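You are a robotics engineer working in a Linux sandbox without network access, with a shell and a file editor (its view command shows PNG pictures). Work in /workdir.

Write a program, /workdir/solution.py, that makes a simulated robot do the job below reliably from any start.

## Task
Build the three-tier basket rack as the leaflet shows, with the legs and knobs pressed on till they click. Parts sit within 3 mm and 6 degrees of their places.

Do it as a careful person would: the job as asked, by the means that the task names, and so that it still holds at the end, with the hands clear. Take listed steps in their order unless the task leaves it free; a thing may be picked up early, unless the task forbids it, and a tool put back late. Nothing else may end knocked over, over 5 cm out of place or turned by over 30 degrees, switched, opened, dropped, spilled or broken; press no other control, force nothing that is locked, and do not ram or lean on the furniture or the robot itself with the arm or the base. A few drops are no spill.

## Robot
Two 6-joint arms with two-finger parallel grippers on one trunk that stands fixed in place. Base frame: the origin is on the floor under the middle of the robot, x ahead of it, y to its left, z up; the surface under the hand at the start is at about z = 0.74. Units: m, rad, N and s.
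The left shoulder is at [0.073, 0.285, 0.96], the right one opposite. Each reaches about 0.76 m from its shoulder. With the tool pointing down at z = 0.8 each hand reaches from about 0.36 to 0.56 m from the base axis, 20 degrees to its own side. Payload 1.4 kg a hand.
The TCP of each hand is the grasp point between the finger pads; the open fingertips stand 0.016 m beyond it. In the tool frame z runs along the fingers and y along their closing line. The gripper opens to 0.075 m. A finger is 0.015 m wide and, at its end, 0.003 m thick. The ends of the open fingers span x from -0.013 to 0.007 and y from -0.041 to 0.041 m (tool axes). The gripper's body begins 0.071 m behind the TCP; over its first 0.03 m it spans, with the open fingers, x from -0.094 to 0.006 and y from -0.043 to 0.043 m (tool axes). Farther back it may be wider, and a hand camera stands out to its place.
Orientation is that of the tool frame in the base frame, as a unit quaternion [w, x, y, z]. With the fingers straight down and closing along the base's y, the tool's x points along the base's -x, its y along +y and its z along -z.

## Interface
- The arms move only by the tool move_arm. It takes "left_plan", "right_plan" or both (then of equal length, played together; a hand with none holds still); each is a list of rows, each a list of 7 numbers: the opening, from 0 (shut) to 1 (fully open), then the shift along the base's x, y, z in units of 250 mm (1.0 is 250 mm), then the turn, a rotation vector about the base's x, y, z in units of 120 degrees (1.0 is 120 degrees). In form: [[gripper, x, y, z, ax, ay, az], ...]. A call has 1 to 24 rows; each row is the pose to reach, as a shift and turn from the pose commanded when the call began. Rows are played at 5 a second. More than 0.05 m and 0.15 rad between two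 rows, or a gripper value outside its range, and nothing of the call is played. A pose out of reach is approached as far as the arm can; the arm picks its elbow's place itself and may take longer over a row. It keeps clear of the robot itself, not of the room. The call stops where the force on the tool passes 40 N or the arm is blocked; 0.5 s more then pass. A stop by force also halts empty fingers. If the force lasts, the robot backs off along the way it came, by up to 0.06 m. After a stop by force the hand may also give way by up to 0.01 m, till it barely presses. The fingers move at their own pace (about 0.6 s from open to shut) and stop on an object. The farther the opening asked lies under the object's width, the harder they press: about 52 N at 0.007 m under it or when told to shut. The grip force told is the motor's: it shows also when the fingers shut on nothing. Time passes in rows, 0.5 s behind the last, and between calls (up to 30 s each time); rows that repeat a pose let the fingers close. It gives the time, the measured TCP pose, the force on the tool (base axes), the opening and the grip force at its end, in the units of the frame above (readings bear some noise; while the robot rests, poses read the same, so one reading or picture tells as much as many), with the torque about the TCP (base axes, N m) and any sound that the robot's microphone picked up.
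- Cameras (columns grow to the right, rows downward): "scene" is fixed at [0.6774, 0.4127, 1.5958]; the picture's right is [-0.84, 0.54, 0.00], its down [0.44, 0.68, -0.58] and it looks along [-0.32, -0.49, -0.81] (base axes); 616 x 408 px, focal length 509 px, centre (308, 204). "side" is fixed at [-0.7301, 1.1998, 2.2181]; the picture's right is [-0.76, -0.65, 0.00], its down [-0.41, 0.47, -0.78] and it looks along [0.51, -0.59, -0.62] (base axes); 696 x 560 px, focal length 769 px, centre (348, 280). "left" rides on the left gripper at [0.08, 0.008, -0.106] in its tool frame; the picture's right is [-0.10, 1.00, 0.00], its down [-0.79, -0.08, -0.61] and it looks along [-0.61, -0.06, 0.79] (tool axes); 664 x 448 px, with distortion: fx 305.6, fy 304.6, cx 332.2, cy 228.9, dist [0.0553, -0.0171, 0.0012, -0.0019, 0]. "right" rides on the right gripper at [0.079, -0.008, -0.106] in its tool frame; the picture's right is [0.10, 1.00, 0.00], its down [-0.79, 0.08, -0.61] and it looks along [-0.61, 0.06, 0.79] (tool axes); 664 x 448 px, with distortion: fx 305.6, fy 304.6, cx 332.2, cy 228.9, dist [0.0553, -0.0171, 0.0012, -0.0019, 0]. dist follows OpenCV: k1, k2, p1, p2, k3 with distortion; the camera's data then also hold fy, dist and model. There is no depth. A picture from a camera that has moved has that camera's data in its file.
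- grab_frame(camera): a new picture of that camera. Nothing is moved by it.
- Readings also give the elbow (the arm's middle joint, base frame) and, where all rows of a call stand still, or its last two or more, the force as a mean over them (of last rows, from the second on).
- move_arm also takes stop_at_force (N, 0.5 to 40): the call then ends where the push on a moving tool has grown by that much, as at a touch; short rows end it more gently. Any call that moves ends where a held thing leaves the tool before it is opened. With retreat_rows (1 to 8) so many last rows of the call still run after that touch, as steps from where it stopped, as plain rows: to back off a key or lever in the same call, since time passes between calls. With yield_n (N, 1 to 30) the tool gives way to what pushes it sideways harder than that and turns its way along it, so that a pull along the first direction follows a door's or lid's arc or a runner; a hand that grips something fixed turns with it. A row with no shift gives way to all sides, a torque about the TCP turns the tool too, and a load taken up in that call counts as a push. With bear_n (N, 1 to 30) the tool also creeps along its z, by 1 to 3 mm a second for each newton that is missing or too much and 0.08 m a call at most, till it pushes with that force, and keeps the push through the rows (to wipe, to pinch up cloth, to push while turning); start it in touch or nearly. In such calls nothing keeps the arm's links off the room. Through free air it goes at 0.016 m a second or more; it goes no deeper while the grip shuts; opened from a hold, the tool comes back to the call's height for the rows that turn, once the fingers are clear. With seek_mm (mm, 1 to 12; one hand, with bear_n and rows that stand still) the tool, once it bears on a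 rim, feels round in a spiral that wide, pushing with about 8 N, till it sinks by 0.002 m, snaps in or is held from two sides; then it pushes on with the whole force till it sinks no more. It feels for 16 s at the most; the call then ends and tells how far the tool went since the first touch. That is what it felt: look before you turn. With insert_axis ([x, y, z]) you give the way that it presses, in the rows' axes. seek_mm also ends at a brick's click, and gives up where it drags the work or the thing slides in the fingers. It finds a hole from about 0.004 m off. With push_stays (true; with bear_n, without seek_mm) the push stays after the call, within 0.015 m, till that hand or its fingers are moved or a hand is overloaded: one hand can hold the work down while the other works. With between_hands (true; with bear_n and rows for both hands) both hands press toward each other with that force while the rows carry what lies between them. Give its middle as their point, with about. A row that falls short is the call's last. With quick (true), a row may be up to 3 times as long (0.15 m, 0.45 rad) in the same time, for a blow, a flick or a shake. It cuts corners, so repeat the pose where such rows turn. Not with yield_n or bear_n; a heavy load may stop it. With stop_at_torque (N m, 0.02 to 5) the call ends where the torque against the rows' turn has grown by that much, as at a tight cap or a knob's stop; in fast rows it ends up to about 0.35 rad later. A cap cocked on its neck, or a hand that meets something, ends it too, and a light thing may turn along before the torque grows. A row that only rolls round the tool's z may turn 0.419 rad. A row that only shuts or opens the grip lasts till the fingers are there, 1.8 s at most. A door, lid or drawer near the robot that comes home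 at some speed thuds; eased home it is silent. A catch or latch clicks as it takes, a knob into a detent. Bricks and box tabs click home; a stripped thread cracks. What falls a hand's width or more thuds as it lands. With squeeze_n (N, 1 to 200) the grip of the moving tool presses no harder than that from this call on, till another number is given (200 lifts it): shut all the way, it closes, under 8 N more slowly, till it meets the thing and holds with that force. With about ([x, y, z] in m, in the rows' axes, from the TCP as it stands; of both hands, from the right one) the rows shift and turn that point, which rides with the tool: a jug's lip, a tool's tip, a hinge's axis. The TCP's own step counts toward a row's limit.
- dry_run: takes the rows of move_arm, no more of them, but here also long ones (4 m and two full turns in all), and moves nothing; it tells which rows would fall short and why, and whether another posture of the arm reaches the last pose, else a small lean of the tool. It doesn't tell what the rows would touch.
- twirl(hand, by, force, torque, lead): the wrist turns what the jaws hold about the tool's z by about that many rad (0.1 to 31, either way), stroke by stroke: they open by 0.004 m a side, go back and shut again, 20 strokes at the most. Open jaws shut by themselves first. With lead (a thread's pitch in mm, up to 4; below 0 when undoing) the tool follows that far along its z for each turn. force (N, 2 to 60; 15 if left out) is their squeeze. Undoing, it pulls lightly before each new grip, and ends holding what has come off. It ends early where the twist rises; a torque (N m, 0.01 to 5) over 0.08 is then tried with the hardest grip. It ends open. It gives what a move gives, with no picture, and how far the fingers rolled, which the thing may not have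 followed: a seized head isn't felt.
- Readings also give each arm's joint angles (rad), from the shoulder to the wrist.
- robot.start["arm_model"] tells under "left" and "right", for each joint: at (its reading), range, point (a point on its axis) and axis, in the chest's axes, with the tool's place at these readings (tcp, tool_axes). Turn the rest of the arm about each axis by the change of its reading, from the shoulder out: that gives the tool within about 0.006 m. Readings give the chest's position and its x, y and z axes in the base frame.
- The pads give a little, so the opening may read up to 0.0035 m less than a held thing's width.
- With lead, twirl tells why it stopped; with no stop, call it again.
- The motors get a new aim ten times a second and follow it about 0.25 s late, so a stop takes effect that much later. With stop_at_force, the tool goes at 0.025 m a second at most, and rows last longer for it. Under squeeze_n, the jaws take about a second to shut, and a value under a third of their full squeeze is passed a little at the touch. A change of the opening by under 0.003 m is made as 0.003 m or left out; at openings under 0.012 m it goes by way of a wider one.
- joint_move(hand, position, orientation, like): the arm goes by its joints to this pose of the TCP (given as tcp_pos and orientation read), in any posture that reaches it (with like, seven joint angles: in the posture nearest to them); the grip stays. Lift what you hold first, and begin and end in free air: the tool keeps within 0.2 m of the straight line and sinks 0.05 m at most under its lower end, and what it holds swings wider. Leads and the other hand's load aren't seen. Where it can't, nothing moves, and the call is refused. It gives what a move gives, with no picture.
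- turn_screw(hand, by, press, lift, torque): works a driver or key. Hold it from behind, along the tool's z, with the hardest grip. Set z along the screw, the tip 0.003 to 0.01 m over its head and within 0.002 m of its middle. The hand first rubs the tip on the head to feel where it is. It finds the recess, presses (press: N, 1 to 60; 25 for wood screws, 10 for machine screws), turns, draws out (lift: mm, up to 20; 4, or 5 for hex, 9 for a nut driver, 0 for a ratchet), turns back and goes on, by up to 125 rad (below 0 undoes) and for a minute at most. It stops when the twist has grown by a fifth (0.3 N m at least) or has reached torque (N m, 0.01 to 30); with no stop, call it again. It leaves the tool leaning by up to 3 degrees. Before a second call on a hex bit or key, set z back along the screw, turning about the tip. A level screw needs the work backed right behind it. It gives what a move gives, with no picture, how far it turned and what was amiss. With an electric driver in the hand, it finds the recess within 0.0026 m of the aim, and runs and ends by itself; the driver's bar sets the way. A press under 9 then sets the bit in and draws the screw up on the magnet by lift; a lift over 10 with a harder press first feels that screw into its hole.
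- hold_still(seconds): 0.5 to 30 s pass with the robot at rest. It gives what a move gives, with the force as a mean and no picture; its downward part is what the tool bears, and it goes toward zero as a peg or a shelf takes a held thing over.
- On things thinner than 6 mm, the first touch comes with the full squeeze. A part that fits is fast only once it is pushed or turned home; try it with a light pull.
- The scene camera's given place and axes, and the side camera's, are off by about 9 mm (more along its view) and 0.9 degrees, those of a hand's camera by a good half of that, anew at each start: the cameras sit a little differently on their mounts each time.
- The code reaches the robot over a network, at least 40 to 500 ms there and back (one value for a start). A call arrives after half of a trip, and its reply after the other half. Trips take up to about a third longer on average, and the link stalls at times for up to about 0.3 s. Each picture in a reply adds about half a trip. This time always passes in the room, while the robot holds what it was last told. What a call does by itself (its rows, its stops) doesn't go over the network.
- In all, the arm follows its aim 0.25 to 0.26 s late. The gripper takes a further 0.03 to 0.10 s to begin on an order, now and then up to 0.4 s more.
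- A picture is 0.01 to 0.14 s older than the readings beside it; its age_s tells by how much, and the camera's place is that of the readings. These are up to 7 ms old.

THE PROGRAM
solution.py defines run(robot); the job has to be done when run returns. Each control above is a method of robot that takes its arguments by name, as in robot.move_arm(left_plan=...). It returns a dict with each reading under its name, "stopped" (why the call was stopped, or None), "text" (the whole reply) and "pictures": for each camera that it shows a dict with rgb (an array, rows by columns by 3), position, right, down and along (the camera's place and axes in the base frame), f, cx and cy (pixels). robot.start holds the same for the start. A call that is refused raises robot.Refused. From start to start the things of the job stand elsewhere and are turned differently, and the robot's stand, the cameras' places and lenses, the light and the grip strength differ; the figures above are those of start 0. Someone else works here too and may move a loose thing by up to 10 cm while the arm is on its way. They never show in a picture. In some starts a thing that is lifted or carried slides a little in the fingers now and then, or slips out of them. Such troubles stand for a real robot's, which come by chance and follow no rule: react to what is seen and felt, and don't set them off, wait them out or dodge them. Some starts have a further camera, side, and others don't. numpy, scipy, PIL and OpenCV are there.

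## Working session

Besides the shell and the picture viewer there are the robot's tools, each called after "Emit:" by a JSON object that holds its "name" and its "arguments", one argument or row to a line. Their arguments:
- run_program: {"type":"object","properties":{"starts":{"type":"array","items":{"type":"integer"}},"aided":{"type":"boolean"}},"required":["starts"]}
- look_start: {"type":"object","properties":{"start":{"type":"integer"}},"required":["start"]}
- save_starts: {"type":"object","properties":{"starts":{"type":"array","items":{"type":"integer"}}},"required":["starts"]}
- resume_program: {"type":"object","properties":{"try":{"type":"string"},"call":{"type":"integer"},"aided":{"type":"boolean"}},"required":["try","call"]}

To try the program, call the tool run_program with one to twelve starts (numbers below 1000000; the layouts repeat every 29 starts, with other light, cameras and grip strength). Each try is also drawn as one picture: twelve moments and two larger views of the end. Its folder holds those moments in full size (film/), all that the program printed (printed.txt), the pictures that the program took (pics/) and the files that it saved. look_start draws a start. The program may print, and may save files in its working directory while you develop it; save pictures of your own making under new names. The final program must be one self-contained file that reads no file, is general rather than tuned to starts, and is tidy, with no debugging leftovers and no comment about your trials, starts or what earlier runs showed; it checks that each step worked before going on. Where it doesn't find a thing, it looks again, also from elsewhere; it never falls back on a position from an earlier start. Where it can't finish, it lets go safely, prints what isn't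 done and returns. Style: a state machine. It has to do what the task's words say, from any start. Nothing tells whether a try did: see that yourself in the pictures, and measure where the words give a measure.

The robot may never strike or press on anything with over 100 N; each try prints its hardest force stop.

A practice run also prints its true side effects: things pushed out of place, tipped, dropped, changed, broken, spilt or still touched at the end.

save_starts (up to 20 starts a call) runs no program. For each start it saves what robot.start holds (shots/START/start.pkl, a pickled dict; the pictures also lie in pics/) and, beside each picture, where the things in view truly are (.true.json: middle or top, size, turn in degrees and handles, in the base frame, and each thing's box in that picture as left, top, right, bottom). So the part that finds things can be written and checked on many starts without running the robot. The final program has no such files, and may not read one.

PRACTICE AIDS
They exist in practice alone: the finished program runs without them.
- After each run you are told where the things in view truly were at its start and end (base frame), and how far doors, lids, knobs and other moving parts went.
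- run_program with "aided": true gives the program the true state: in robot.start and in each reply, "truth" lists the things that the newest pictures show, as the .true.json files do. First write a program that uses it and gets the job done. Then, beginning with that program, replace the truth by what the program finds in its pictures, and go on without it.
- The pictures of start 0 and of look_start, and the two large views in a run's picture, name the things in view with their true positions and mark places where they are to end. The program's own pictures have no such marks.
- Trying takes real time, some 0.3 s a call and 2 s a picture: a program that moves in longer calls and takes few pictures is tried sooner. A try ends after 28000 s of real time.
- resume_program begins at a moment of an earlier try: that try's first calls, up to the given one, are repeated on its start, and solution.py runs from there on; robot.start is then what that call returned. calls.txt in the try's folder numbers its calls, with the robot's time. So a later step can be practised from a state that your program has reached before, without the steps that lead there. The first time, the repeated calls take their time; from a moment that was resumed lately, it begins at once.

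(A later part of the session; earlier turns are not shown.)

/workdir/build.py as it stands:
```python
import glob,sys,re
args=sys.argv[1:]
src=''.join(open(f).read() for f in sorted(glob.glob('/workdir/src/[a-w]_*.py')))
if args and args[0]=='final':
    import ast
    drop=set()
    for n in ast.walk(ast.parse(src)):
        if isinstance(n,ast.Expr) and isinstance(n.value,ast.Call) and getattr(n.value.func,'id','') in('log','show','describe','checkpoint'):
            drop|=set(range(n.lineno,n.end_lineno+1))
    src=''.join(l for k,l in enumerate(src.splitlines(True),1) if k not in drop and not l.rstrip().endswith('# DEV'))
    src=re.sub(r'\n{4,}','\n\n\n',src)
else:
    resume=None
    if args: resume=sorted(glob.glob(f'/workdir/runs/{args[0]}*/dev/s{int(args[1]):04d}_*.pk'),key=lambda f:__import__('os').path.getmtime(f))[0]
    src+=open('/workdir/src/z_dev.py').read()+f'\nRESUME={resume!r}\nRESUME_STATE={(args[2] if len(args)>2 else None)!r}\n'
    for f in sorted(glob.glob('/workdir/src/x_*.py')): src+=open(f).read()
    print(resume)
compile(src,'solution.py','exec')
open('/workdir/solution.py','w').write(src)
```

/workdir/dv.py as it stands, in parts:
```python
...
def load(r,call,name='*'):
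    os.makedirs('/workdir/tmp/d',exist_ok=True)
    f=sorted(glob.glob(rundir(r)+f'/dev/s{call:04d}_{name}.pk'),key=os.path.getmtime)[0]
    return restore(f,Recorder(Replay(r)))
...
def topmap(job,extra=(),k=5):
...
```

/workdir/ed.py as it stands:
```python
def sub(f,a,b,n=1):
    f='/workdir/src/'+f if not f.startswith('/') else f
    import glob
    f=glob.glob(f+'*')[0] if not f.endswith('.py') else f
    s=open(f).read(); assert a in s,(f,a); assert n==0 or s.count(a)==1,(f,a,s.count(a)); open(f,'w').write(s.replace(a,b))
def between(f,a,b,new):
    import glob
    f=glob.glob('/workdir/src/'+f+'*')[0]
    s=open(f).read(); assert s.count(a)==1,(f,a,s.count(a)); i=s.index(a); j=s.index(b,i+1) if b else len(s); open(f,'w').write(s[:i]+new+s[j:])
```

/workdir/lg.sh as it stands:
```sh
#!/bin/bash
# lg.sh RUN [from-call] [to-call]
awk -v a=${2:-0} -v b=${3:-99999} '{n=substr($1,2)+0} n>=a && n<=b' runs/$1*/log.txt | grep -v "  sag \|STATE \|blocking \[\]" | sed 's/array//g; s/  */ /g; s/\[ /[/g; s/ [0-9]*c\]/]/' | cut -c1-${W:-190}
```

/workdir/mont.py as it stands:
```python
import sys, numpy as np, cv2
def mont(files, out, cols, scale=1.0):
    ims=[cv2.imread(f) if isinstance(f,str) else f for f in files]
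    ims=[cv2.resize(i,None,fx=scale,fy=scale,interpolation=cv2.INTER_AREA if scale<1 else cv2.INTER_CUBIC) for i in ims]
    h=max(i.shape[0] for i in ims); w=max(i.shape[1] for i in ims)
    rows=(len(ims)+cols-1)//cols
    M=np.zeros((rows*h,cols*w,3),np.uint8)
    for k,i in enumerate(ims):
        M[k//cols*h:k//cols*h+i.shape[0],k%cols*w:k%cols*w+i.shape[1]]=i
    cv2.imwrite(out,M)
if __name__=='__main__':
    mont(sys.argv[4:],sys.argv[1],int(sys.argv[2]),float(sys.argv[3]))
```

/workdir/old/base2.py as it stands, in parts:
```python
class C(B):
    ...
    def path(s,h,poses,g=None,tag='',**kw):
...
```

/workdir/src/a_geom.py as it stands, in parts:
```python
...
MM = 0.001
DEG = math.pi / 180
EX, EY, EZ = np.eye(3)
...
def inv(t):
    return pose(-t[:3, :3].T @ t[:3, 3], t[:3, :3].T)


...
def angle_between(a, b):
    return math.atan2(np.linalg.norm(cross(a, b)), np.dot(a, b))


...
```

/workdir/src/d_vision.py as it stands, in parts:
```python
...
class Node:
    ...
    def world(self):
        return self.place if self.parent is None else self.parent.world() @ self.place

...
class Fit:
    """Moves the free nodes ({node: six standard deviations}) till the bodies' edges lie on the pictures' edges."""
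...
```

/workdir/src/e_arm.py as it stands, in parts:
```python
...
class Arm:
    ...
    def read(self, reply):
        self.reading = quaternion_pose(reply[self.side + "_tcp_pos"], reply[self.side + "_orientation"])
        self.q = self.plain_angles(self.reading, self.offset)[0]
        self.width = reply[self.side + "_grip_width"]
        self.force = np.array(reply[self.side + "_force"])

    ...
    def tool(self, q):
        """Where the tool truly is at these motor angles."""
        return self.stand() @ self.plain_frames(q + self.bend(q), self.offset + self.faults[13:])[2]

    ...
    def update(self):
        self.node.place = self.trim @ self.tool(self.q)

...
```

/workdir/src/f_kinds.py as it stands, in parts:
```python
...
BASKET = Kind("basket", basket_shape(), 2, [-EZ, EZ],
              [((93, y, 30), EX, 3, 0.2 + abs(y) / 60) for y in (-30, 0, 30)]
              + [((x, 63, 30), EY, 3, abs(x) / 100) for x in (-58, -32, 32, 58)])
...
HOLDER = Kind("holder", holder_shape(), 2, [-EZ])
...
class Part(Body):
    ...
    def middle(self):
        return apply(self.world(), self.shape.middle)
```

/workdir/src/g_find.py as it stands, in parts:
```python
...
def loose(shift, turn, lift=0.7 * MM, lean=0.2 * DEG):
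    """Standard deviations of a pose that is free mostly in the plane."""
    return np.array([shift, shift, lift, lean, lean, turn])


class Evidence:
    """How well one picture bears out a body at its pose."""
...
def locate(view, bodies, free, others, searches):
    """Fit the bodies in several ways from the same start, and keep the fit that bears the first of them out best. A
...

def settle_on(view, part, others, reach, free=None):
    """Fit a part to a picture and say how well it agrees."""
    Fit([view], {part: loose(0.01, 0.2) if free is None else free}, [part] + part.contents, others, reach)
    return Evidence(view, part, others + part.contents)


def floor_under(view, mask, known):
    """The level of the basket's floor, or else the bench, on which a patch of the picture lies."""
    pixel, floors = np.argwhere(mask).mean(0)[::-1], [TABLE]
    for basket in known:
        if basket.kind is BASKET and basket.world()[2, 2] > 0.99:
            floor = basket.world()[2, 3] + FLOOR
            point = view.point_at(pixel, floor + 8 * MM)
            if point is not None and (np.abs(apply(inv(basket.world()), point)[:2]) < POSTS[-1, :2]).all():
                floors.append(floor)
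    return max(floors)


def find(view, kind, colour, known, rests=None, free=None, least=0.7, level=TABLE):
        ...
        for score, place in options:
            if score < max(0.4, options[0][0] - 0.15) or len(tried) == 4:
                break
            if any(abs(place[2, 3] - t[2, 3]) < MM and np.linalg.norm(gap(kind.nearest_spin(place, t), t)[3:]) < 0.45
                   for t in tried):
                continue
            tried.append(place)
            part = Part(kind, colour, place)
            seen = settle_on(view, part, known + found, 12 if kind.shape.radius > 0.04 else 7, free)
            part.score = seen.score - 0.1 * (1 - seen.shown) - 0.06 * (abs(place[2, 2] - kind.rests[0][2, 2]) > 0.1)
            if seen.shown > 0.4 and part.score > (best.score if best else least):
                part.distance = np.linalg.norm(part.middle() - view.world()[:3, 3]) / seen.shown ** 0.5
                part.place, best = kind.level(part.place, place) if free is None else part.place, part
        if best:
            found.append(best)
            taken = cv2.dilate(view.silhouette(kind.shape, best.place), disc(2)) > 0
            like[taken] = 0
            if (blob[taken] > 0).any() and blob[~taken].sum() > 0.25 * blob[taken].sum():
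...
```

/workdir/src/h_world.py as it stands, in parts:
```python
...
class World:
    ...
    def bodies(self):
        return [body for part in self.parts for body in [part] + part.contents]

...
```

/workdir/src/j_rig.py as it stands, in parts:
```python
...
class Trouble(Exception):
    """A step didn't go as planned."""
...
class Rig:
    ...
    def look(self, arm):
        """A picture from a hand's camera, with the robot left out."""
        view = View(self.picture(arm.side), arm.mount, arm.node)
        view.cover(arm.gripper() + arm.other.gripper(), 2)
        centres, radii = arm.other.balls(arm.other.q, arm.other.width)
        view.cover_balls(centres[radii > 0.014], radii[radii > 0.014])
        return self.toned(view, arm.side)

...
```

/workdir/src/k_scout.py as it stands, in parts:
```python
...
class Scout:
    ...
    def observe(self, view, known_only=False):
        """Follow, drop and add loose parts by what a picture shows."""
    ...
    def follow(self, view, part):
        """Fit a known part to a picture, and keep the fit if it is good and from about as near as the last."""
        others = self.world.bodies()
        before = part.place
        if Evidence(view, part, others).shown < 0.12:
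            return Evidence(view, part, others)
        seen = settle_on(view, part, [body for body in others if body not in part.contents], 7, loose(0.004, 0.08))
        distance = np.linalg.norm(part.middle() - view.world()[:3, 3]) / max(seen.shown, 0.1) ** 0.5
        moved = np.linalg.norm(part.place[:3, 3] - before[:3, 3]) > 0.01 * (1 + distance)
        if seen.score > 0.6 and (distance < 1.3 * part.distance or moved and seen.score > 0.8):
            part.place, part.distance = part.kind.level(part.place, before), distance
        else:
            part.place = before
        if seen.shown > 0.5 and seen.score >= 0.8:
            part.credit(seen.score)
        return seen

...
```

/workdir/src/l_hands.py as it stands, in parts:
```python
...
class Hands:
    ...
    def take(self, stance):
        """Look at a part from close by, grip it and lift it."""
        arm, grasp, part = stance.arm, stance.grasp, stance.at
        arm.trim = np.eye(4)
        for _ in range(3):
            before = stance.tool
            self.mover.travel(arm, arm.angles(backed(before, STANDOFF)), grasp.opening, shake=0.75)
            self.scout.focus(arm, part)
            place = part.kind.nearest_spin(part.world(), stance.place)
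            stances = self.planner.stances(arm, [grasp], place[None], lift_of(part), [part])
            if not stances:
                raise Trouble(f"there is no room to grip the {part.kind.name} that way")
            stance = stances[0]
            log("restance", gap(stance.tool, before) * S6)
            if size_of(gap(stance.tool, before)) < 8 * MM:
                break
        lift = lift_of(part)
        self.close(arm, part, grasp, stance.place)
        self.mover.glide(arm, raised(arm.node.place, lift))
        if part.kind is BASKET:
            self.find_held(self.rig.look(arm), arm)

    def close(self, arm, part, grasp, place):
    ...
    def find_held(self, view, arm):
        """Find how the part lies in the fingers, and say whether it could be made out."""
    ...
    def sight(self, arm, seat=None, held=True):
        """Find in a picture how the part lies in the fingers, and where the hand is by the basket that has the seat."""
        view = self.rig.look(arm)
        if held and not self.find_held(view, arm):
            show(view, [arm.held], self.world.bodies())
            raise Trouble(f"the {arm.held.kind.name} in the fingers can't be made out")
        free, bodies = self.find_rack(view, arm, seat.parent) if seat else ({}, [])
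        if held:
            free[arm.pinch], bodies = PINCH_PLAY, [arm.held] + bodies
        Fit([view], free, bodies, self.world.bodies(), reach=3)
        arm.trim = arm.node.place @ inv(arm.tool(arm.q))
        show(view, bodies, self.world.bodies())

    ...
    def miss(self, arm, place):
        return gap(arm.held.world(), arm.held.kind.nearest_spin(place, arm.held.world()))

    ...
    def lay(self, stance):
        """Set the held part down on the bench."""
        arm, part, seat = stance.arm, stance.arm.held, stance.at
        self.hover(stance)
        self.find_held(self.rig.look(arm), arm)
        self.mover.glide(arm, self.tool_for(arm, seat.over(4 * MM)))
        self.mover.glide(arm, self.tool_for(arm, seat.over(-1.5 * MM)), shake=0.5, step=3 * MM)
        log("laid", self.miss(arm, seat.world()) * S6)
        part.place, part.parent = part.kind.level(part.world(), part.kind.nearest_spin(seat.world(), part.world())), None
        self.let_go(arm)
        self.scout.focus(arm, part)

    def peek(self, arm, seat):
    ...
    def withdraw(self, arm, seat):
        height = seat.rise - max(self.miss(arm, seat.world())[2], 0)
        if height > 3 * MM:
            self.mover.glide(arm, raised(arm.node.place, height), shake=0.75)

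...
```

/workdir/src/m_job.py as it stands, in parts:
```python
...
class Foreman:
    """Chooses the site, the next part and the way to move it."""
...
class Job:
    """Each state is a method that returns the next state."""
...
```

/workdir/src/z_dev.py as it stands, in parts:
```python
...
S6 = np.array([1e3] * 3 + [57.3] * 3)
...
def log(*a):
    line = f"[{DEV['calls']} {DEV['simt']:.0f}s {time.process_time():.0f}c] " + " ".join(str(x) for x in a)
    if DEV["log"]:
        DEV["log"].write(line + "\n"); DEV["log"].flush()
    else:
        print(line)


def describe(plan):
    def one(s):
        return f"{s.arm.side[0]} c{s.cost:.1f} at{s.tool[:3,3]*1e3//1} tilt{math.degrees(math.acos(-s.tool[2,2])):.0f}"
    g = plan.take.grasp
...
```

View /workdir/tmp/a.png

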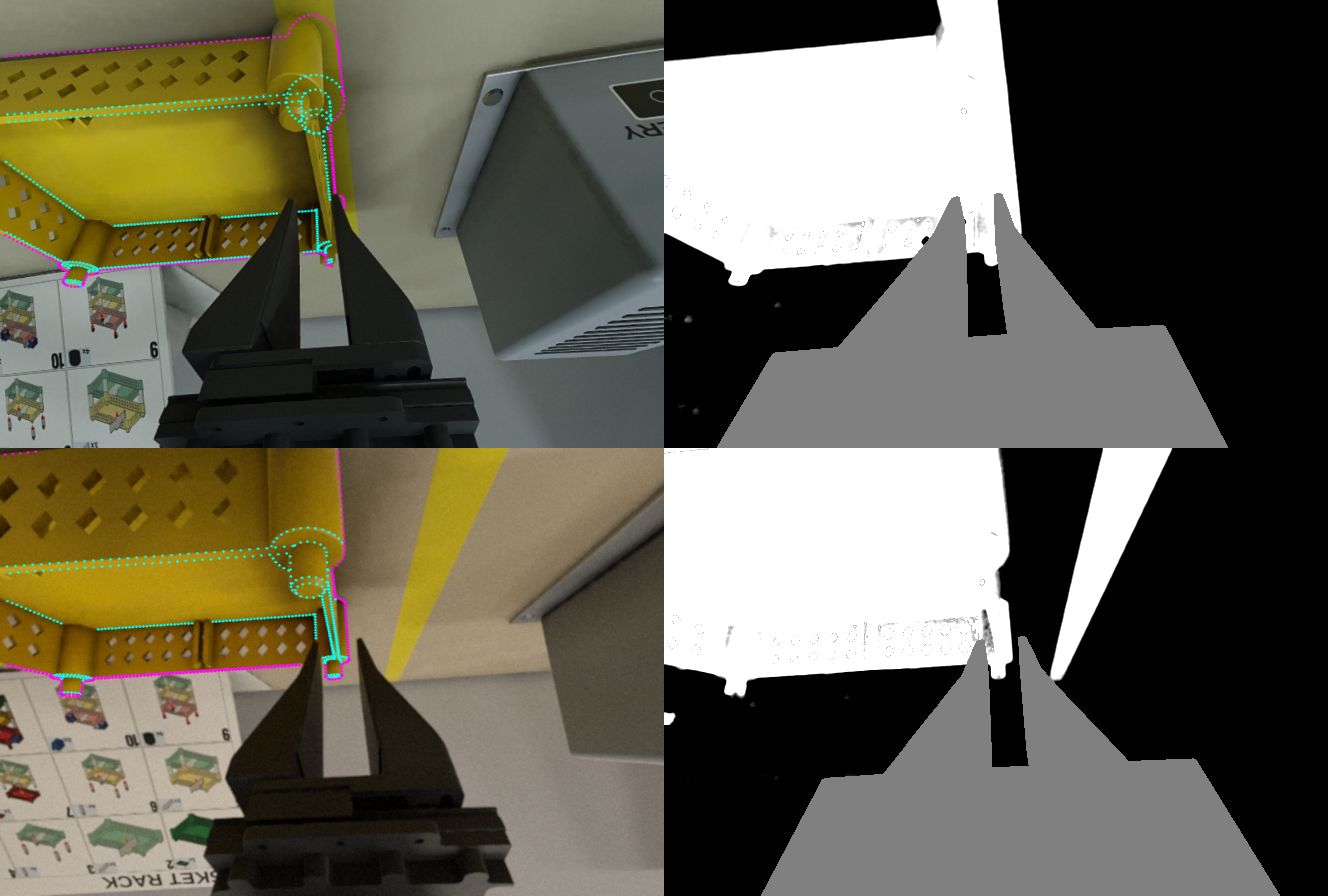

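```bash
cd /workdir && for s in 8 9 17; do echo == $s; W=150 ./lg.sh 019_start$s | grep "PLAN.*spot\|PRINT\|site\|aside\|missing" | awk '!/PRINT/{print;next} !s[substr($0,index($0,"PRINT"))]++' | uniq -f2 | head -22; done; python3 - <<'EOF'
exec(open('/workdir/dv.py').read())
ims=[]
for s in (8,9,17,3):
    f=sorted(glob.glob(f'runs/019_start{s}/dev/s*_take.pk'))[0]
    job,_=load(f'019_start{s}',int(os.path.basename(f)[1:5]),'take'); ims.append(topmap(job,k=4))
cv2.imwrite('tmp/a.png',np.vstack([np.hstack(ims[:2]),np.hstack(ims[2:])]))
EOF
```

```text
== 8
[29 62s] site [0.46 -0.01] 90.0
[29 62s] aside cup 3.8063023730644203
[29 62s] PLAN blue cup r c0.4 at[369. -164. 768.] tilt10 -> spot r c0.6 at[406. -343. 768.] tilt10 grasp [2. -17. 28.] [-0.17 0. -0.98]
[43 99s] aside leg 6.389102125131274
[43 99s] PLAN white leg r c0.6 at[351. -12. 760.] tilt0 -> spot r c1.0 at[562. -463. 760.] tilt10 grasp [10. 0. 52.] [-1. 0. -0.]
[57 131s] missing [('leg', 'white')]
[76 178s] aside leg 6.460188812387154
[76 178s] PLAN white leg r c0.6 at[403. -103. 760.] tilt0 -> spot r c0.7 at[543. -363. 760.] tilt0 grasp [10. 0. 52.] [-1. 0. -0.]
[90 211s] PLAN green basket r c0.4 at[513. -177. 772.] tilt10 -> spot r c0.4 at[457. -108. 772.] tilt10 grasp [93. -3. 32.] [0. 0.17 -0.98]
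[92 218s] PRINT the basket isn't where it was
[92 218s] missing [('basket', 'green')]
[94 223s] site [0.46 -0.04] 90.0
[94 223s] PLAN green basket r c0.7 at[549. -227. 772.] tilt10 -> spot r c0.4 at[457. -138. 772.] tilt10 grasp [93. -3. 32.] [0. 0.17 -0.98]
[284 598s] PRINT there is no room to grip the leg that way
[342 725s] PRINT there is no way to bring a white leg to its place
[342 725s] missing [('leg', 'white')]
[364 784s] missing [('leg', 'white'), ('knob', 'black')]
[367 792s] missing [('knob', 'black')]
[373 807s] missing [('leg', 'white')]
[410 907s] PRINT Not done: white leg, red basket, white divider, black knob, black knob, black knob, black knob, blue cup, blue cup
== 9
[33 82s] missing [('leg', 'white')]
[56 154s] site [0.43 -0.06] 90.0
[56 154s] aside cup 3.146153672288143
[56 154s] PLAN blue cup l c0.3 at[325. -39. 768.] tilt0 -> spot l c0.3 at[436. 213. 768.] tilt0 grasp [0. -4. 28.] [0. 0. -1.]
[69 186s] aside cup 3.9315870697650377
[69 186s] PLAN blue cup l c0.4 at[404. 77. 768.] tilt10 -> spot l c0.4 at[465. 453. 768.] tilt10 grasp [2. -17. 28.] [-0.17 0. -0.98]
[82 216s] missing [('leg', 'white')]
[89 238s] aside knob 3.95374806498463
[89 238s] PLAN black knob r c0.5 at[432. -124. 759.] tilt0 -> spot r c0.6 at[319. 113. 759.] tilt0 grasp [-2. 0. 19.] [0. 0. -1.]
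[101 267s] aside leg 7.379223184217388
[101 267s] PLAN white leg l c0.7 at[403. -38. 760.] tilt0 -> spot l c0.6 at[472. 332. 760.] tilt0 grasp [10. 0. 52.] [-1. 0. -0.]
[115 308s] aside knob 3.9784947059600753
[115 308s] PLAN black knob r c0.5 at[402. -208. 759.] tilt0 -> spot r c0.5 at[474. -289. 759.] tilt0 grasp [-2. 0. 19.] [0. 0. -1.]
[128 338s] aside knob 4.726759833099527
[128 338s] PLAN black knob r c0.8 at[546. -39. 759.] tilt10 -> spot r c0.6 at[452. -232. 759.] tilt10 grasp [-1. 0. 19.] [-0.17 0. -0.98]
[137 363s] PRINT the knob has slid in the fingers
[137 363s] aside knob 4.54537684154015
[137 363s] PLAN black knob r c0.0 at[451. -233. 787.] tilt10 -> spot r c0.9 at[445. -226. 771.] tilt17 grasp [-2. 0. 31.] [-0.29 -0. -0.96]
[144 375s] missing [('leg', 'white')]
[164 429s] site [0.43 -0.06] 90.0
[164 429s] aside leg 7.985281960533817
[164 429s] PLAN white leg r c0.6 at[291. -105. 760.] tilt0 -> spot r c0.6 at[482. -478. 760.] tilt0 grasp [10. 0. 32.] [-1. 0. -0.]
== 17
[23 52s] missing [('leg', 'white')]
[55 143s] site [0.47 -0.03] 90.0
[55 143s] aside knob 5.3932029163289785
[55 143s] PLAN black knob l c1.1 at[414. -156. 757.] tilt30 -> spot l c1.1 at[427. 236. 757.] tilt30 grasp [-5. 0. 17.] [0.5 0. -0.87]
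[69 175s] aside leg 6.163707155016528
[69 175s] PLAN white leg r c0.7 at[442. -30. 759.] tilt10 -> spot r c0.8 at[572. -384. 759.] tilt10 grasp [9. 0. 53.] [-0.98 0. -0.17]
[83 210s] aside leg 8.755119436230473
[83 210s] PLAN white leg r c1.0 at[491. -144. 759.] tilt10 -> spot r c0.7 at[583. -260. 759.] tilt10 grasp [9. 0. 53.] [-0.98 0. -0.17]
[96 244s] PLAN green basket r c0.8 at[661. -158. 771.] tilt40 -> spot r c0.8 at[466. -123. 771.] tilt40 grasp [93. -4. 31.] [0. 0.64 -0.77]
[98 250s] PRINT the basket can't be made out
[98 250s] missing [('basket', 'green'), ('leg', 'white')]
[100 255s] missing [('leg', 'white')]
[118 304s] site [0.47 -0.01] 90.0
[118 304s] PLAN green basket l c1.1 at[654. 25. 770.] tilt50 -> spot l c1.0 at[466. 78. 770.] tilt50 grasp [93. 3. 30.] [0. -0.77 -0.64]
[365 872s] PRINT no white leg can be found
[365 872s] missing [('leg', 'white')]
[409 996s] PRINT there is no way to bring a white leg to its place
[409 996s] missing [('leg', 'white')]
[500 1235s] PRINT Not done: white leg, red basket, white divider, black knob, black knob, black knob, black knob, blue cup, blue cup
```

View /workdir/tmp/a.png

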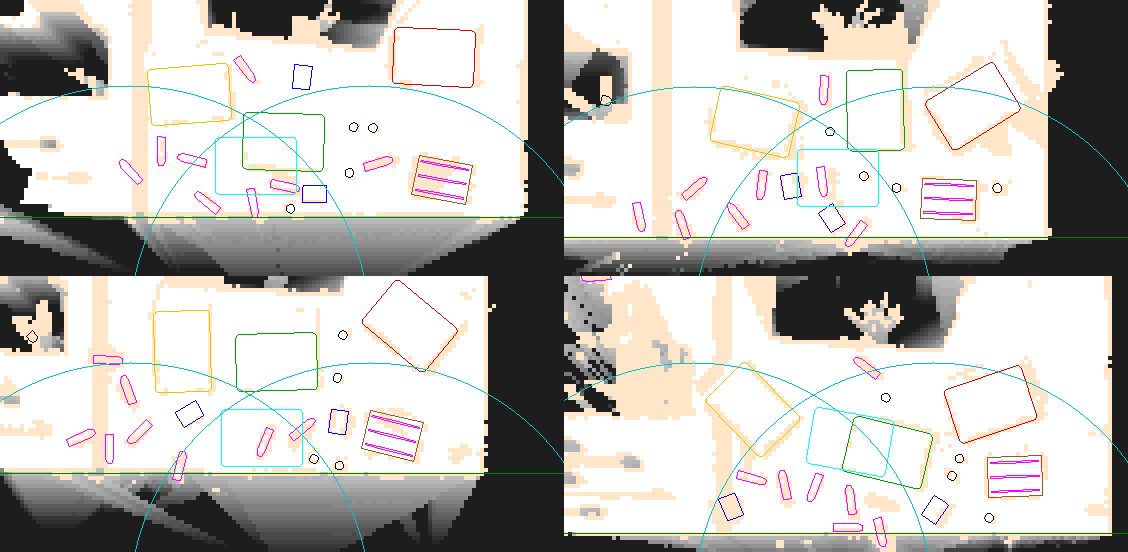

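```bash
cd /workdir && cat > /tmp/e5.py <<'EOF'
from ed import *
between('k_','''        others = self.world.bodies()
        before = part.place''','''        distance = np.linalg.norm(part.middle() - view''','''        others, before = self.world.bodies(), part.place
        seen = Evidence(view, part, others)
        if seen.shown < 0.12:
            return seen
        seen = locate(view, [part] + part.contents, {part: loose(0.004, 0.08)}, others, (7, 3))
''')
sub('k_','if seen.score > 0.6 and (distance','if (seen.score > 0.6 or seen.edges > 0.75) and (distance')
sub('k_','''        view = self.rig.look(arm)
        self.observe(view)
        if whole not in''','''        view = self.rig.look(arm)
        if whole.kind in (BASKET, HOLDER):
            free = {whole: loose(4 * MM, 4 * DEG, 0.01 * MM, 0.01 * DEG), arm.node: loose(0.01 * MM, 0.01 * DEG, 3 * MM, 0.5 * DEG)}
            locate(view, [whole] + whole.contents, free, self.world.bodies(), (7, 3, 20))
            arm.trim = arm.node.place @ inv(arm.tool(arm.q))
        self.observe(view)
        if whole not in''')
between('g_','def settle_on(','def floor_under','')
sub('g_','''            seen = settle_on(view, part, known + found, 12 if kind.shape.radius > 0.04 else 7, free)
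''','''            Fit([view], {part: loose(0.01, 0.2) if free is None else free}, [part] + part.contents, known + found,
                12 if kind.shape.radius > 0.04 else 7)
            seen = Evidence(view, part, known + found + part.contents)
''')
sub('l_','''        if part.kind is BASKET:
            self.find_held(self.rig.look(arm), arm)
''','''        arm.trim = np.eye(4)
        arm.update()
        if part.kind is BASKET:
            self.find_held(self.rig.look(arm), arm)
''')
sub('l_','''        log("laid", self.miss(arm, seat.world()) * S6)
''','''        log("laid", self.miss(arm, seat.world()) * S6)
        if self.miss(arm, seat.world())[2] > 7 * MM:
            self.withdraw(arm, seat)
            raise Trouble(f"something lies under the {part.kind.name}")
''')
sub('z_','math.degrees(math.acos(-s.tool[2,2]))','angle_between(-EZ,s.tool[:3,2])/DEG')
open('src/x_survey.py','w').write('''
def _stop(self):
    raise SystemExit
Job.take = _stop
Foreman.plan = _stop
''')
EOF
python3 /tmp/e5.py && python3 build.py; W=150 ./lg.sh 019_start3 | grep -B6 -A3 "PRINT the divider in" | head -30; ls runs/019_start3/dev/v04[56]*
```

```text
None
[404 871s] held divider shown 0.49 score 0.60 edges 0.90 [-0.02 0.02 0.21 0.02 0.04 -0.02]
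[404 871s] rack shown 0.76 score 0.89 edges 0.84 [([0.23, -0.43, 0. , 0. , -0. , -0.08]), ([-0.06, 0.11, -0.14, -0.01, 0.05, 0. ]), ([0.01, 0.01, 0.02
[404 871s] aligned [0.98 1.82 -0.11 0.13 -0.09 0.14]
[405 875s] down [-0.79 0.11 1.41 -0.01 -0.09 -0.15] [1.3 0.8 0.6]
[406 877s] nudged [-0.98 -0.16 -0.72 -0.13 0.28 -0.09] [0. 1.9 -0.6]
[407 877s] held divider shown 0.15 score 0.38 edges 0.41 [0. 0. 0. 0. 0. 0.]
[408 881s] PRINT the divider in the fingers can't be made out
[408 881s] PLAN white divider r c0.0 at[450. -92. 1036.] tilt40 -> SEAT r c1.5 at[452. -91. 982.] tilt40 grasp [-5. -1. 33.] [0.65 -0. -0.76]
[410 884s] held divider shown 0.49 score 0.62 edges 0.89 [0.02 0.08 0.05 -0.05 -0.44 -0.04]
[410 884s] rack shown 0.68 score 0.92 edges 0.88 [([-0.27, -0.42, -0. , -0. , 0. , -0.19]), ([0.07, 0.11, 0.2 , 0.03, -0.04, 0. ]), ([0.01, -0.01, -0.
--
[416 893s] held divider shown 0.51 score 0.61 edges 0.94 [-0.03 0.05 -0.02 -0.01 -0.15 -0.05]
[416 893s] rack shown 0.76 score 0.90 edges 0.85 [([-0.48, 0.73, -0. , -0. , 0. , 0.14]), ([0.12, -0.18, 0.03, 0.03, -0.06, -0. ]), ([-0.02, -0.02, -0
[416 893s] aligned [1.13 -0.75 -0.26 -0.15 -0.1 -0.01]
[417 897s] down [0.74 0.82 1.05 0.45 -0.4 -0.03] [4.1 2.8 2.6]
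[418 899s] nudged [0.1 0.29 -1.01 0.23 0.09 -0.01] [-0.4 -0.4 -1.1]
[419 899s] held divider shown 0.00 score 0.00 edges 0.00 [0. 0. 0. 0. 0. 0.]
[420 903s] PRINT the divider in the fingers can't be made out
[420 903s] PLAN white divider r c0.0 at[451. -91. 1038.] tilt41 -> SEAT r c2.5 at[451. -91. 984.] tilt41 grasp [-6. -1. 34.] [0.66 -0. -0.75]
[422 906s] held divider shown 0.51 score 0.63 edges 0.90 [0.22 -0.02 -0.3 -0.04 -0.46 0.01]
[422 906s] rack shown 0.67 score 0.91 edges 0.86 [([0.29, -0.41, -0. , 0. , -0. , -0.15]), ([-0.07, 0.1 , 0.01, -0.09, 0.06, 0. ]), ([0.01, 0.01, -0. 
[424 909s] held divider shown 0.51 score 0.59 edges 0.90 [-0.09 0.12 1.14 0.05 1.18 -0.07]
[424 909s] rack shown 0.77 score 0.89 edges 0.84 [([0.27, -0.24, -0. , 0. , 0. , -0.04]), ([-0.07, 0.06, 0.09, -0. , -0.01, 0. ]), ([0.01, 0.01, -0.01
[424 909s] aligned [0.09 0.35 -0.46 0.14 1.15 0.14]
[425 913s] down [0.63 1.75 2.25 0.25 -0.56 -0.14] [4.2 2.1 3.2]
[426 916s] nudged [0.06 0.1 -0.7 0.03 -0.04 -0.11] [1.1 0.8 0.6]
[427 916s] held divider shown 0.00 score 0.00 edges 0.00 [0. 0. 0. 0. 0. 0.]
[428 919s] PRINT the divider in the fingers can't be made out
[428 919s] PLAN white divider r c0.0 at[451. -91. 1039.] tilt42 -> SEAT r c3.5 at[451. -91. 984.] tilt42 grasp [-6. -1. 35.] [0.67 -0. -0.74]
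[430 922s] held divider shown 0.52 score 0.66 edges 0.89 [0.28 -0.04 -0.47 -0.1 -0.26 0. ]ls: cannot access 'runs/019_start3/dev/v04[56]*': No such file or directory
```

Emit:
{"name": "run_program", "arguments": {
  "starts": [1,2,4,6,7,10,13,14]
}}

```text
start 1: the program ran to its end; ended at 80 s after 29 calls; force stops 0; side effects: none; picture: runs/020_start1/film.png
truly, at the start (base frame, m): rack basket middle [0.508, -0.19, 0.767], turned -91.0 degrees; basket divider middle [0.368, -0.484, 0.771], turned -101.0 degrees; rack basket middle [0.638, 0.073, 0.767], turned 96.0 degrees; basket divider middle [0.403, -0.491, 0.771], turned -101.0 degrees; rack basket middle [0.682, -0.556, 0.767], turned -145.0 degrees; basket divider middle [0.439, -0.498, 0.771], turned -101.0 degrees; cutlery cup middle [0.545, -0.378, 0.762], turned -41.0 degrees; cutlery cup middle [0.632, -0.229, 0.762], turned 122.0 degrees; rack leg middle [0.468, 0.213, 0.75], turned -174.0 degrees; rack leg middle [0.643, 0.234, 0.75], turned -107.0 degrees; rack leg middle [0.346, 0.088, 0.75], turned -129.0 degrees; rack leg middle [0.315, -0.049, 0.75], turned 97.0 degrees; rack leg middle [0.382, -0.106, 0.75], turned -166.0 degrees; rack leg middle [0.624, -0.088, 0.75], turned -116.0 degrees; rack leg middle [0.401, 0.018, 0.75], turned -13.0 degrees; rack leg middle [0.475, 0.111, 0.75], turned -29.0 degrees
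truly, at the end (base frame, m): rack basket middle [0.508, -0.19, 0.767], turned -91.0 degrees; basket divider middle [0.368, -0.484, 0.771], turned -101.0 degrees; rack basket middle [0.638, 0.073, 0.767], turned 96.0 degrees; basket divider middle [0.403, -0.491, 0.771], turned -101.0 degrees; rack basket middle [0.682, -0.556, 0.767], turned -145.0 degrees; basket divider middle [0.439, -0.498, 0.771], turned -101.0 degrees; cutlery cup middle [0.545, -0.378, 0.762], turned -41.0 degrees; cutlery cup middle [0.632, -0.229, 0.762], turned 122.0 degrees; rack leg middle [0.468, 0.213, 0.75], turned -174.0 degrees; rack leg middle [0.643, 0.234, 0.75], turned -107.0 degrees; rack leg middle [0.346, 0.088, 0.75], turned -129.0 degrees; rack leg middle [0.315, -0.049, 0.75], turned 97.0 degrees; rack leg middle [0.382, -0.106, 0.75], turned -166.0 degrees; rack leg middle [0.624, -0.088, 0.75], turned -116.0 degrees; rack leg middle [0.401, 0.018, 0.75], turned -13.0 degrees; rack leg middle [0.475, 0.111, 0.75], turned -29.0 degrees
calls 29 sim 79.6 cpu 14 real 112

start 2: the program ran to its end; ended at 91 s after 38 calls; force stops 0; side effects: none; picture: runs/020_start2/film.png
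truly, at the start (base frame, m): rack basket middle [0.457, -0.136, 0.767], turned 88.0 degrees; basket divider middle [0.345, -0.47, 0.771], turned -82.0 degrees; rack basket middle [0.512, 0.221, 0.767], turned 94.0 degrees; basket divider middle [0.381, -0.464, 0.771], turned -82.0 degrees; rack basket middle [0.643, -0.442, 0.767], turned 49.0 degrees; basket divider middle [0.417, -0.459, 0.771], turned -82.0 degrees; cutlery cup middle [0.463, 0.047, 0.762], turned 32.0 degrees; cutlery cup middle [0.316, -0.223, 0.762], turned 80.0 degrees; rack leg middle [0.291, 0.3, 0.75], turned -146.0 degrees; rack leg middle [0.325, 0.192, 0.75], turned 83.0 degrees; rack leg middle [0.324, -0.042, 0.75], turned -29.0 degrees; rack leg middle [0.342, 0.094, 0.75], turned 143.0 degrees; rack leg middle [0.442, 0.391, 0.75], turned 96.0 degrees; rack leg middle [0.253, 0.183, 0.75], turned -140.0 degrees; rack leg middle [0.326, -0.118, 0.75], turned 150.0 degrees; rack leg middle [0.638, -0.135, 0.75], turned 3.0 degrees
truly, at the end (base frame, m): rack basket middle [0.457, -0.136, 0.767], turned 88.0 degrees; basket divider middle [0.345, -0.47, 0.771], turned -82.0 degrees; rack basket middle [0.512, 0.221, 0.767], turned 94.0 degrees; basket divider middle [0.381, -0.464, 0.771], turned -82.0 degrees; rack basket middle [0.643, -0.442, 0.767], turned 49.0 degrees; basket divider middle [0.417, -0.459, 0.771], turned -82.0 degrees; cutlery cup middle [0.463, 0.047, 0.762], turned 32.0 degrees; cutlery cup middle [0.316, -0.223, 0.762], turned 80.0 degrees; rack leg middle [0.291, 0.3, 0.75], turned -146.0 degrees; rack leg middle [0.325, 0.192, 0.75], turned 83.0 degrees; rack leg middle [0.324, -0.042, 0.75], turned -29.0 degrees; rack leg middle [0.342, 0.094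, 0.75], turned 143.0 degrees; rack leg middle [0.442, 0.391, 0.75], turned 96.0 degrees; rack leg middle [0.253, 0.183, 0.75], turned -140.0 degrees; rack leg middle [0.326, -0.118, 0.75], turned 150.0 degrees; rack leg middle [0.638, -0.135, 0.75], turned 3.0 degrees
calls 38 sim 90.9 cpu 15 real 124

start 4: the program ran to its end; ended at 146 s after 59 calls; force stops 0; side effects: none; picture: runs/020_start4/film.png
truly, at the start (base frame, m): rack basket middle [0.46, -0.1, 0.767], turned -90.0 degrees; basket divider middle [0.283, -0.438, 0.771], turned -77.0 degrees; rack basket middle [0.573, 0.165, 0.767], turned -72.0 degrees; basket divider middle [0.318, -0.43, 0.771], turned -77.0 degrees; rack basket middle [0.663, -0.413, 0.767], turned 54.0 degrees; basket divider middle [0.354, -0.422, 0.771], turned -77.0 degrees; cutlery cup middle [0.274, -0.048, 0.762], turned -44.0 degrees; cutlery cup middle [0.422, 0.048, 0.762], turned -91.0 degrees; rack leg middle [0.452, 0.322, 0.75], turned 142.0 degrees; rack leg middle [0.368, 0.026, 0.75], turned -102.0 degrees; rack leg middle [0.401, 0.23, 0.75], turned 162.0 degrees; rack leg middle [0.43, 0.132, 0.75], turned 75.0 degrees; rack leg middle [0.329, 0.049, 0.75], turned 64.0 degrees; rack leg middle [0.322, 0.116, 0.75], turned 27.0 degrees; rack leg middle [0.345, -0.123, 0.75], turned -101.0 degrees; rack leg middle [0.263, 0.201, 0.75], turned 28.0 degrees
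truly, at the end (base frame, m): rack basket middle [0.46, -0.1, 0.767], turned -90.0 degrees; basket divider middle [0.283, -0.438, 0.771], turned -77.0 degrees; rack basket middle [0.573, 0.165, 0.767], turned -72.0 degrees; basket divider middle [0.318, -0.43, 0.771], turned -77.0 degrees; rack basket middle [0.663, -0.413, 0.767], turned 54.0 degrees; basket divider middle [0.354, -0.422, 0.771], turned -77.0 degrees; cutlery cup middle [0.274, -0.048, 0.762], turned -44.0 degrees; cutlery cup middle [0.422, 0.048, 0.762], turned -91.0 degrees; rack leg middle [0.452, 0.322, 0.75], turned 142.0 degrees; rack leg middle [0.368, 0.026, 0.75], turned -102.0 degrees; rack leg middle [0.401, 0.23, 0.75], turned 162.0 degrees; rack leg middle [0.43, 0.132, 0.75], turned 75.0 degrees; rack leg middle [0.329, 0.049, 0.75], turned 64.0 degrees; rack leg middle [0.322, 0.116, 0.75], turned 27.0 degrees; rack leg middle [0.345, -0.123, 0.75], turned -101.0 degrees; rack leg middle [0.263, 0.201, 0.75], turned 28.0 degrees
calls 59 sim 146.2 cpu 22 real 192

start 6: the program ran to its end; ended at 156 s after 63 calls; force stops 0; side effects: none; picture: runs/020_start6/film.png
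truly, at the start (base frame, m): rack basket middle [0.51, -0.2, 0.767], turned -90.0 degrees; basket divider middle [0.328, -0.517, 0.771], turned -92.0 degrees; rack basket middle [0.607, 0.028, 0.767], turned -96.0 degrees; basket divider middle [0.364, -0.519, 0.771], turned -92.0 degrees; rack basket middle [0.514, -0.548, 0.767], turned 91.0 degrees; basket divider middle [0.4, -0.52, 0.771], turned -92.0 degrees; cutlery cup middle [0.495, 0.186, 0.762], turned 81.0 degrees; cutlery cup middle [0.65, -0.398, 0.762], turned -34.0 degrees; rack leg middle [0.309, -0.099, 0.75], turned 82.0 degrees; rack leg middle [0.459, -0.038, 0.75], turned 33.0 degrees; rack leg middle [0.419, 0.134, 0.75], turned -59.0 degrees; rack leg middle [0.378, 0.053, 0.75], turned -176.0 degrees; rack leg middle [0.549, 0.191, 0.75], turned -90.0 degrees; rack leg middle [0.362, 0.217, 0.75], turned -78.0 degrees; rack leg middle [0.385, -0.046, 0.75], turned 7.0 degrees; rack leg middle [0.383, -0.282, 0.75], turned -53.0 degrees
truly, at the end (base frame, m): rack basket middle [0.51, -0.2, 0.767], turned -90.0 degrees; basket divider middle [0.328, -0.517, 0.771], turned -92.0 degrees; rack basket middle [0.607, 0.028, 0.767], turned -96.0 degrees; basket divider middle [0.364, -0.519, 0.771], turned -92.0 degrees; rack basket middle [0.514, -0.548, 0.767], turned 91.0 degrees; basket divider middle [0.4, -0.52, 0.771], turned -92.0 degrees; cutlery cup middle [0.495, 0.186, 0.762], turned 81.0 degrees; cutlery cup middle [0.65, -0.398, 0.762], turned -34.0 degrees; rack leg middle [0.309, -0.099, 0.75], turned 82.0 degrees; rack leg middle [0.459, -0.038, 0.75], turned 33.0 degrees; rack leg middle [0.419, 0.134, 0.75], turned -59.0 degrees; rack leg middle [0.378, 0.053, 0.75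], turned -176.0 degrees; rack leg middle [0.549, 0.191, 0.75], turned -90.0 degrees; rack leg middle [0.362, 0.217, 0.75], turned -78.0 degrees; rack leg middle [0.385, -0.046, 0.75], turned 7.0 degrees; rack leg middle [0.383, -0.282, 0.75], turned -53.0 degrees
calls 63 sim 155.8 cpu 24 real 194

start 7: the program ran to its end; ended at 129 s after 53 calls; force stops 0; side effects: none; picture: runs/020_start7/film.png
truly, at the start (base frame, m): rack basket middle [0.495, -0.077, 0.767], turned -92.0 degrees; basket divider middle [0.275, -0.368, 0.771], turned -97.0 degrees; rack basket middle [0.635, 0.245, 0.767], turned -18.0 degrees; basket divider middle [0.311, -0.373, 0.771], turned -97.0 degrees; rack basket middle [0.576, -0.34, 0.767], turned -68.0 degrees; basket divider middle [0.347, -0.377, 0.771], turned -97.0 degrees; cutlery cup middle [0.495, 0.074, 0.762], turned -172.0 degrees; cutlery cup middle [0.347, -0.114, 0.762], turned -106.0 degrees; rack leg middle [0.268, 0.226, 0.75], turned 138.0 degrees; rack leg middle [0.312, 0.325, 0.75], turned 6.0 degrees; rack leg middle [0.323, 0.104, 0.75], turned 103.0 degrees; rack leg middle [0.609, 0.001, 0.75], turned 12.0 degrees; rack leg middle [0.276, 0.038, 0.75], turned -87.0 degrees; rack leg middle [0.437, 0.163, 0.75], turned 87.0 degrees; rack leg middle [0.34, 0.216, 0.75], turned 70.0 degrees; rack leg middle [0.438, 0.336, 0.75], turned 69.0 degrees
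truly, at the end (base frame, m): rack basket middle [0.495, -0.077, 0.767], turned -92.0 degrees; basket divider middle [0.275, -0.368, 0.771], turned -97.0 degrees; rack basket middle [0.635, 0.245, 0.767], turned -18.0 degrees; basket divider middle [0.311, -0.373, 0.771], turned -97.0 degrees; rack basket middle [0.576, -0.34, 0.767], turned -68.0 degrees; basket divider middle [0.347, -0.377, 0.771], turned -97.0 degrees; cutlery cup middle [0.495, 0.074, 0.762], turned -172.0 degrees; cutlery cup middle [0.347, -0.114, 0.762], turned -106.0 degrees; rack leg middle [0.268, 0.226, 0.75], turned 138.0 degrees; rack leg middle [0.312, 0.325, 0.75], turned 6.0 degrees; rack leg middle [0.323, 0.104, 0.75], turned 103.0 degrees; rack leg middle [0.609, 0.001, 0.75], turned 12.0 degrees; rack leg middle [0.276, 0.038, 0.75], turned -87.0 degrees; rack leg middle [0.437, 0.163, 0.75], turned 87.0 degrees; rack leg middle [0.34, 0.216, 0.75], turned 70.0 degrees; rack leg middle [0.438, 0.336, 0.75], turned 69.0 degrees
calls 53 sim 129.2 cpu 18 real 162

start 10: the program ran to its end; ended at 61 s after 26 calls; force stops 0; side effects: none; picture: runs/020_start10/film.png
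truly, at the start (base frame, m): rack basket middle [0.527, -0.052, 0.767], turned -89.0 degrees; basket divider middle [0.342, -0.374, 0.771], turned -96.0 degrees; rack basket middle [0.48, 0.409, 0.767], turned 93.0 degrees; basket divider middle [0.378, -0.378, 0.771], turned -96.0 degrees; rack basket middle [0.644, -0.328, 0.767], turned 86.0 degrees; basket divider middle [0.414, -0.382, 0.771], turned -96.0 degrees; cutlery cup middle [0.327, 0.001, 0.762], turned -122.0 degrees; cutlery cup middle [0.67, 0.1, 0.762], turned -99.0 degrees; rack leg middle [0.342, 0.339, 0.75], turned -144.0 degrees; rack leg middle [0.331, 0.156, 0.75], turned 5.0 degrees; rack leg middle [0.43, -0.23, 0.75], turned -67.0 degrees; rack leg middle [0.47, 0.089, 0.75], turned -130.0 degrees; rack leg middle [0.547, 0.114, 0.75], turned -140.0 degrees; rack leg middle [0.369, 0.417, 0.75], turned -91.0 degrees; rack leg middle [0.416, 0.241, 0.75], turned -112.0 degrees; rack leg middle [0.489, 0.198, 0.75], turned -142.0 degrees
truly, at the end (base frame, m): rack basket middle [0.527, -0.052, 0.767], turned -89.0 degrees; basket divider middle [0.342, -0.374, 0.771], turned -96.0 degrees; rack basket middle [0.48, 0.409, 0.767], turned 93.0 degrees; basket divider middle [0.378, -0.378, 0.771], turned -96.0 degrees; rack basket middle [0.644, -0.328, 0.767], turned 86.0 degrees; basket divider middle [0.414, -0.382, 0.771], turned -96.0 degrees; cutlery cup middle [0.327, 0.001, 0.762], turned -122.0 degrees; cutlery cup middle [0.67, 0.1, 0.762], turned -99.0 degrees; rack leg middle [0.342, 0.339, 0.75], turned -144.0 degrees; rack leg middle [0.331, 0.156, 0.75], turned 5.0 degrees; rack leg middle [0.43, -0.23, 0.75], turned -67.0 degrees; rack leg middle [0.47, 0.089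, 0.75], turned -130.0 degrees; rack leg middle [0.547, 0.114, 0.75], turned -140.0 degrees; rack leg middle [0.369, 0.417, 0.75], turned -91.0 degrees; rack leg middle [0.416, 0.241, 0.75], turned -112.0 degrees; rack leg middle [0.489, 0.198, 0.75], turned -142.0 degrees
calls 26 sim 60.4 cpu 12 real 91

start 13: the program ran to its end; ended at 56 s after 27 calls; force stops 0; side effects: none; picture: runs/020_start13/film.png
truly, at the start (base frame, m): rack basket middle [0.511, -0.173, 0.767], turned -97.0 degrees; basket divider middle [0.383, -0.478, 0.771], turned -82.0 degrees; rack basket middle [0.631, 0.151, 0.767], turned -93.0 degrees; basket divider middle [0.419, -0.473, 0.771], turned -82.0 degrees; rack basket middle [0.578, -0.49, 0.767], turned 93.0 degrees; basket divider middle [0.454, -0.469, 0.771], turned -82.0 degrees; cutlery cup middle [0.665, -0.116, 0.762], turned 72.0 degrees; cutlery cup middle [0.348, -0.19, 0.762], turned 89.0 degrees; rack leg middle [0.33, -0.069, 0.75], turned 163.0 degrees; rack leg middle [0.338, 0.051, 0.75], turned -110.0 degrees; rack leg middle [0.5, 0.168, 0.75], turned 75.0 degrees; rack leg middle [0.434, 0.091, 0.75], turned -113.0 degrees; rack leg middle [0.444, -0.007, 0.75], turned -98.0 degrees; rack leg middle [0.376, -0.078, 0.75], turned 31.0 degrees; rack leg middle [0.429, 0.266, 0.75], turned -105.0 degrees; rack leg middle [0.368, 0.186, 0.75], turned -111.0 degrees
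truly, at the end (base frame, m): rack basket middle [0.511, -0.173, 0.767], turned -97.0 degrees; basket divider middle [0.383, -0.478, 0.771], turned -82.0 degrees; rack basket middle [0.631, 0.151, 0.767], turned -93.0 degrees; basket divider middle [0.419, -0.473, 0.771], turned -82.0 degrees; rack basket middle [0.578, -0.49, 0.767], turned 93.0 degrees; basket divider middle [0.454, -0.469, 0.771], turned -82.0 degrees; cutlery cup middle [0.665, -0.116, 0.762], turned 72.0 degrees; cutlery cup middle [0.348, -0.19, 0.762], turned 89.0 degrees; rack leg middle [0.33, -0.069, 0.75], turned 163.0 degrees; rack leg middle [0.338, 0.051, 0.75], turned -110.0 degrees; rack leg middle [0.5, 0.168, 0.75], turned 75.0 degrees; rack leg middle [0.434, 0.091, 0.75], turned -113.0 degrees; rack leg middle [0.444, -0.007, 0.75], turned -98.0 degrees; rack leg middle [0.376, -0.078, 0.75], turned 31.0 degrees; rack leg middle [0.429, 0.266, 0.75], turned -105.0 degrees; rack leg middle [0.368, 0.186, 0.75], turned -111.0 degrees
calls 27 sim 56.1 cpu 11 real 82

start 14: the program ran to its end; ended at 82 s after 33 calls; force stops 0; side effects: none; picture: runs/020_start14/film.png
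truly, at the start (base frame, m): rack basket middle [0.56, -0.2, 0.767], turned -90.0 degrees; basket divider middle [0.409, -0.544, 0.771], turned -87.0 degrees; rack basket middle [0.619, 0.193, 0.767], turned -95.0 degrees; basket divider middle [0.445, -0.542, 0.771], turned -87.0 degrees; rack basket middle [0.706, -0.472, 0.767], turned -91.0 degrees; basket divider middle [0.481, -0.54, 0.771], turned -87.0 degrees; cutlery cup middle [0.619, -0.017, 0.762], turned -174.0 degrees; cutlery cup middle [0.4, -0.343, 0.762], turned 92.0 degrees; rack leg middle [0.427, 0.106, 0.75], turned 0.0 degrees; rack leg middle [0.421, -0.046, 0.75], turned 19.0 degrees; rack leg middle [0.374, 0.044, 0.75], turned 92.0 degrees; rack leg middle [0.523, 0.041, 0.75], turned 32.0 degrees; rack leg middle [0.421, -0.188, 0.75], turned 2.0 degrees; rack leg middle [0.497, 0.234, 0.75], turned -86.0 degrees; rack leg middle [0.441, 0.034, 0.75], turned 18.0 degrees; rack leg middle [0.708, -0.213, 0.75], turned 37.0 degrees
truly, at the end (base frame, m): rack basket middle [0.56, -0.2, 0.767], turned -90.0 degrees; basket divider middle [0.409, -0.544, 0.771], turned -87.0 degrees; rack basket middle [0.619, 0.193, 0.767], turned -95.0 degrees; basket divider middle [0.445, -0.542, 0.771], turned -87.0 degrees; rack basket middle [0.706, -0.472, 0.767], turned -91.0 degrees; basket divider middle [0.481, -0.54, 0.771], turned -87.0 degrees; cutlery cup middle [0.619, -0.017, 0.762], turned -174.0 degrees; cutlery cup middle [0.4, -0.343, 0.762], turned 92.0 degrees; rack leg middle [0.427, 0.106, 0.75], turned 0.0 degrees; rack leg middle [0.421, -0.046, 0.75], turned 19.0 degrees; rack leg middle [0.374, 0.044, 0.75], turned 92.0 degrees; rack leg middle [0.523, 0.041, 0.75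], turned 32.0 degrees; rack leg middle [0.421, -0.188, 0.75], turned 2.0 degrees; rack leg middle [0.497, 0.234, 0.75], turned -86.0 degrees; rack leg middle [0.441, 0.034, 0.75], turned 18.0 degrees; rack leg middle [0.708, -0.213, 0.75], turned 37.0 degrees
calls 33 sim 82.0 cpu 17 real 110
```

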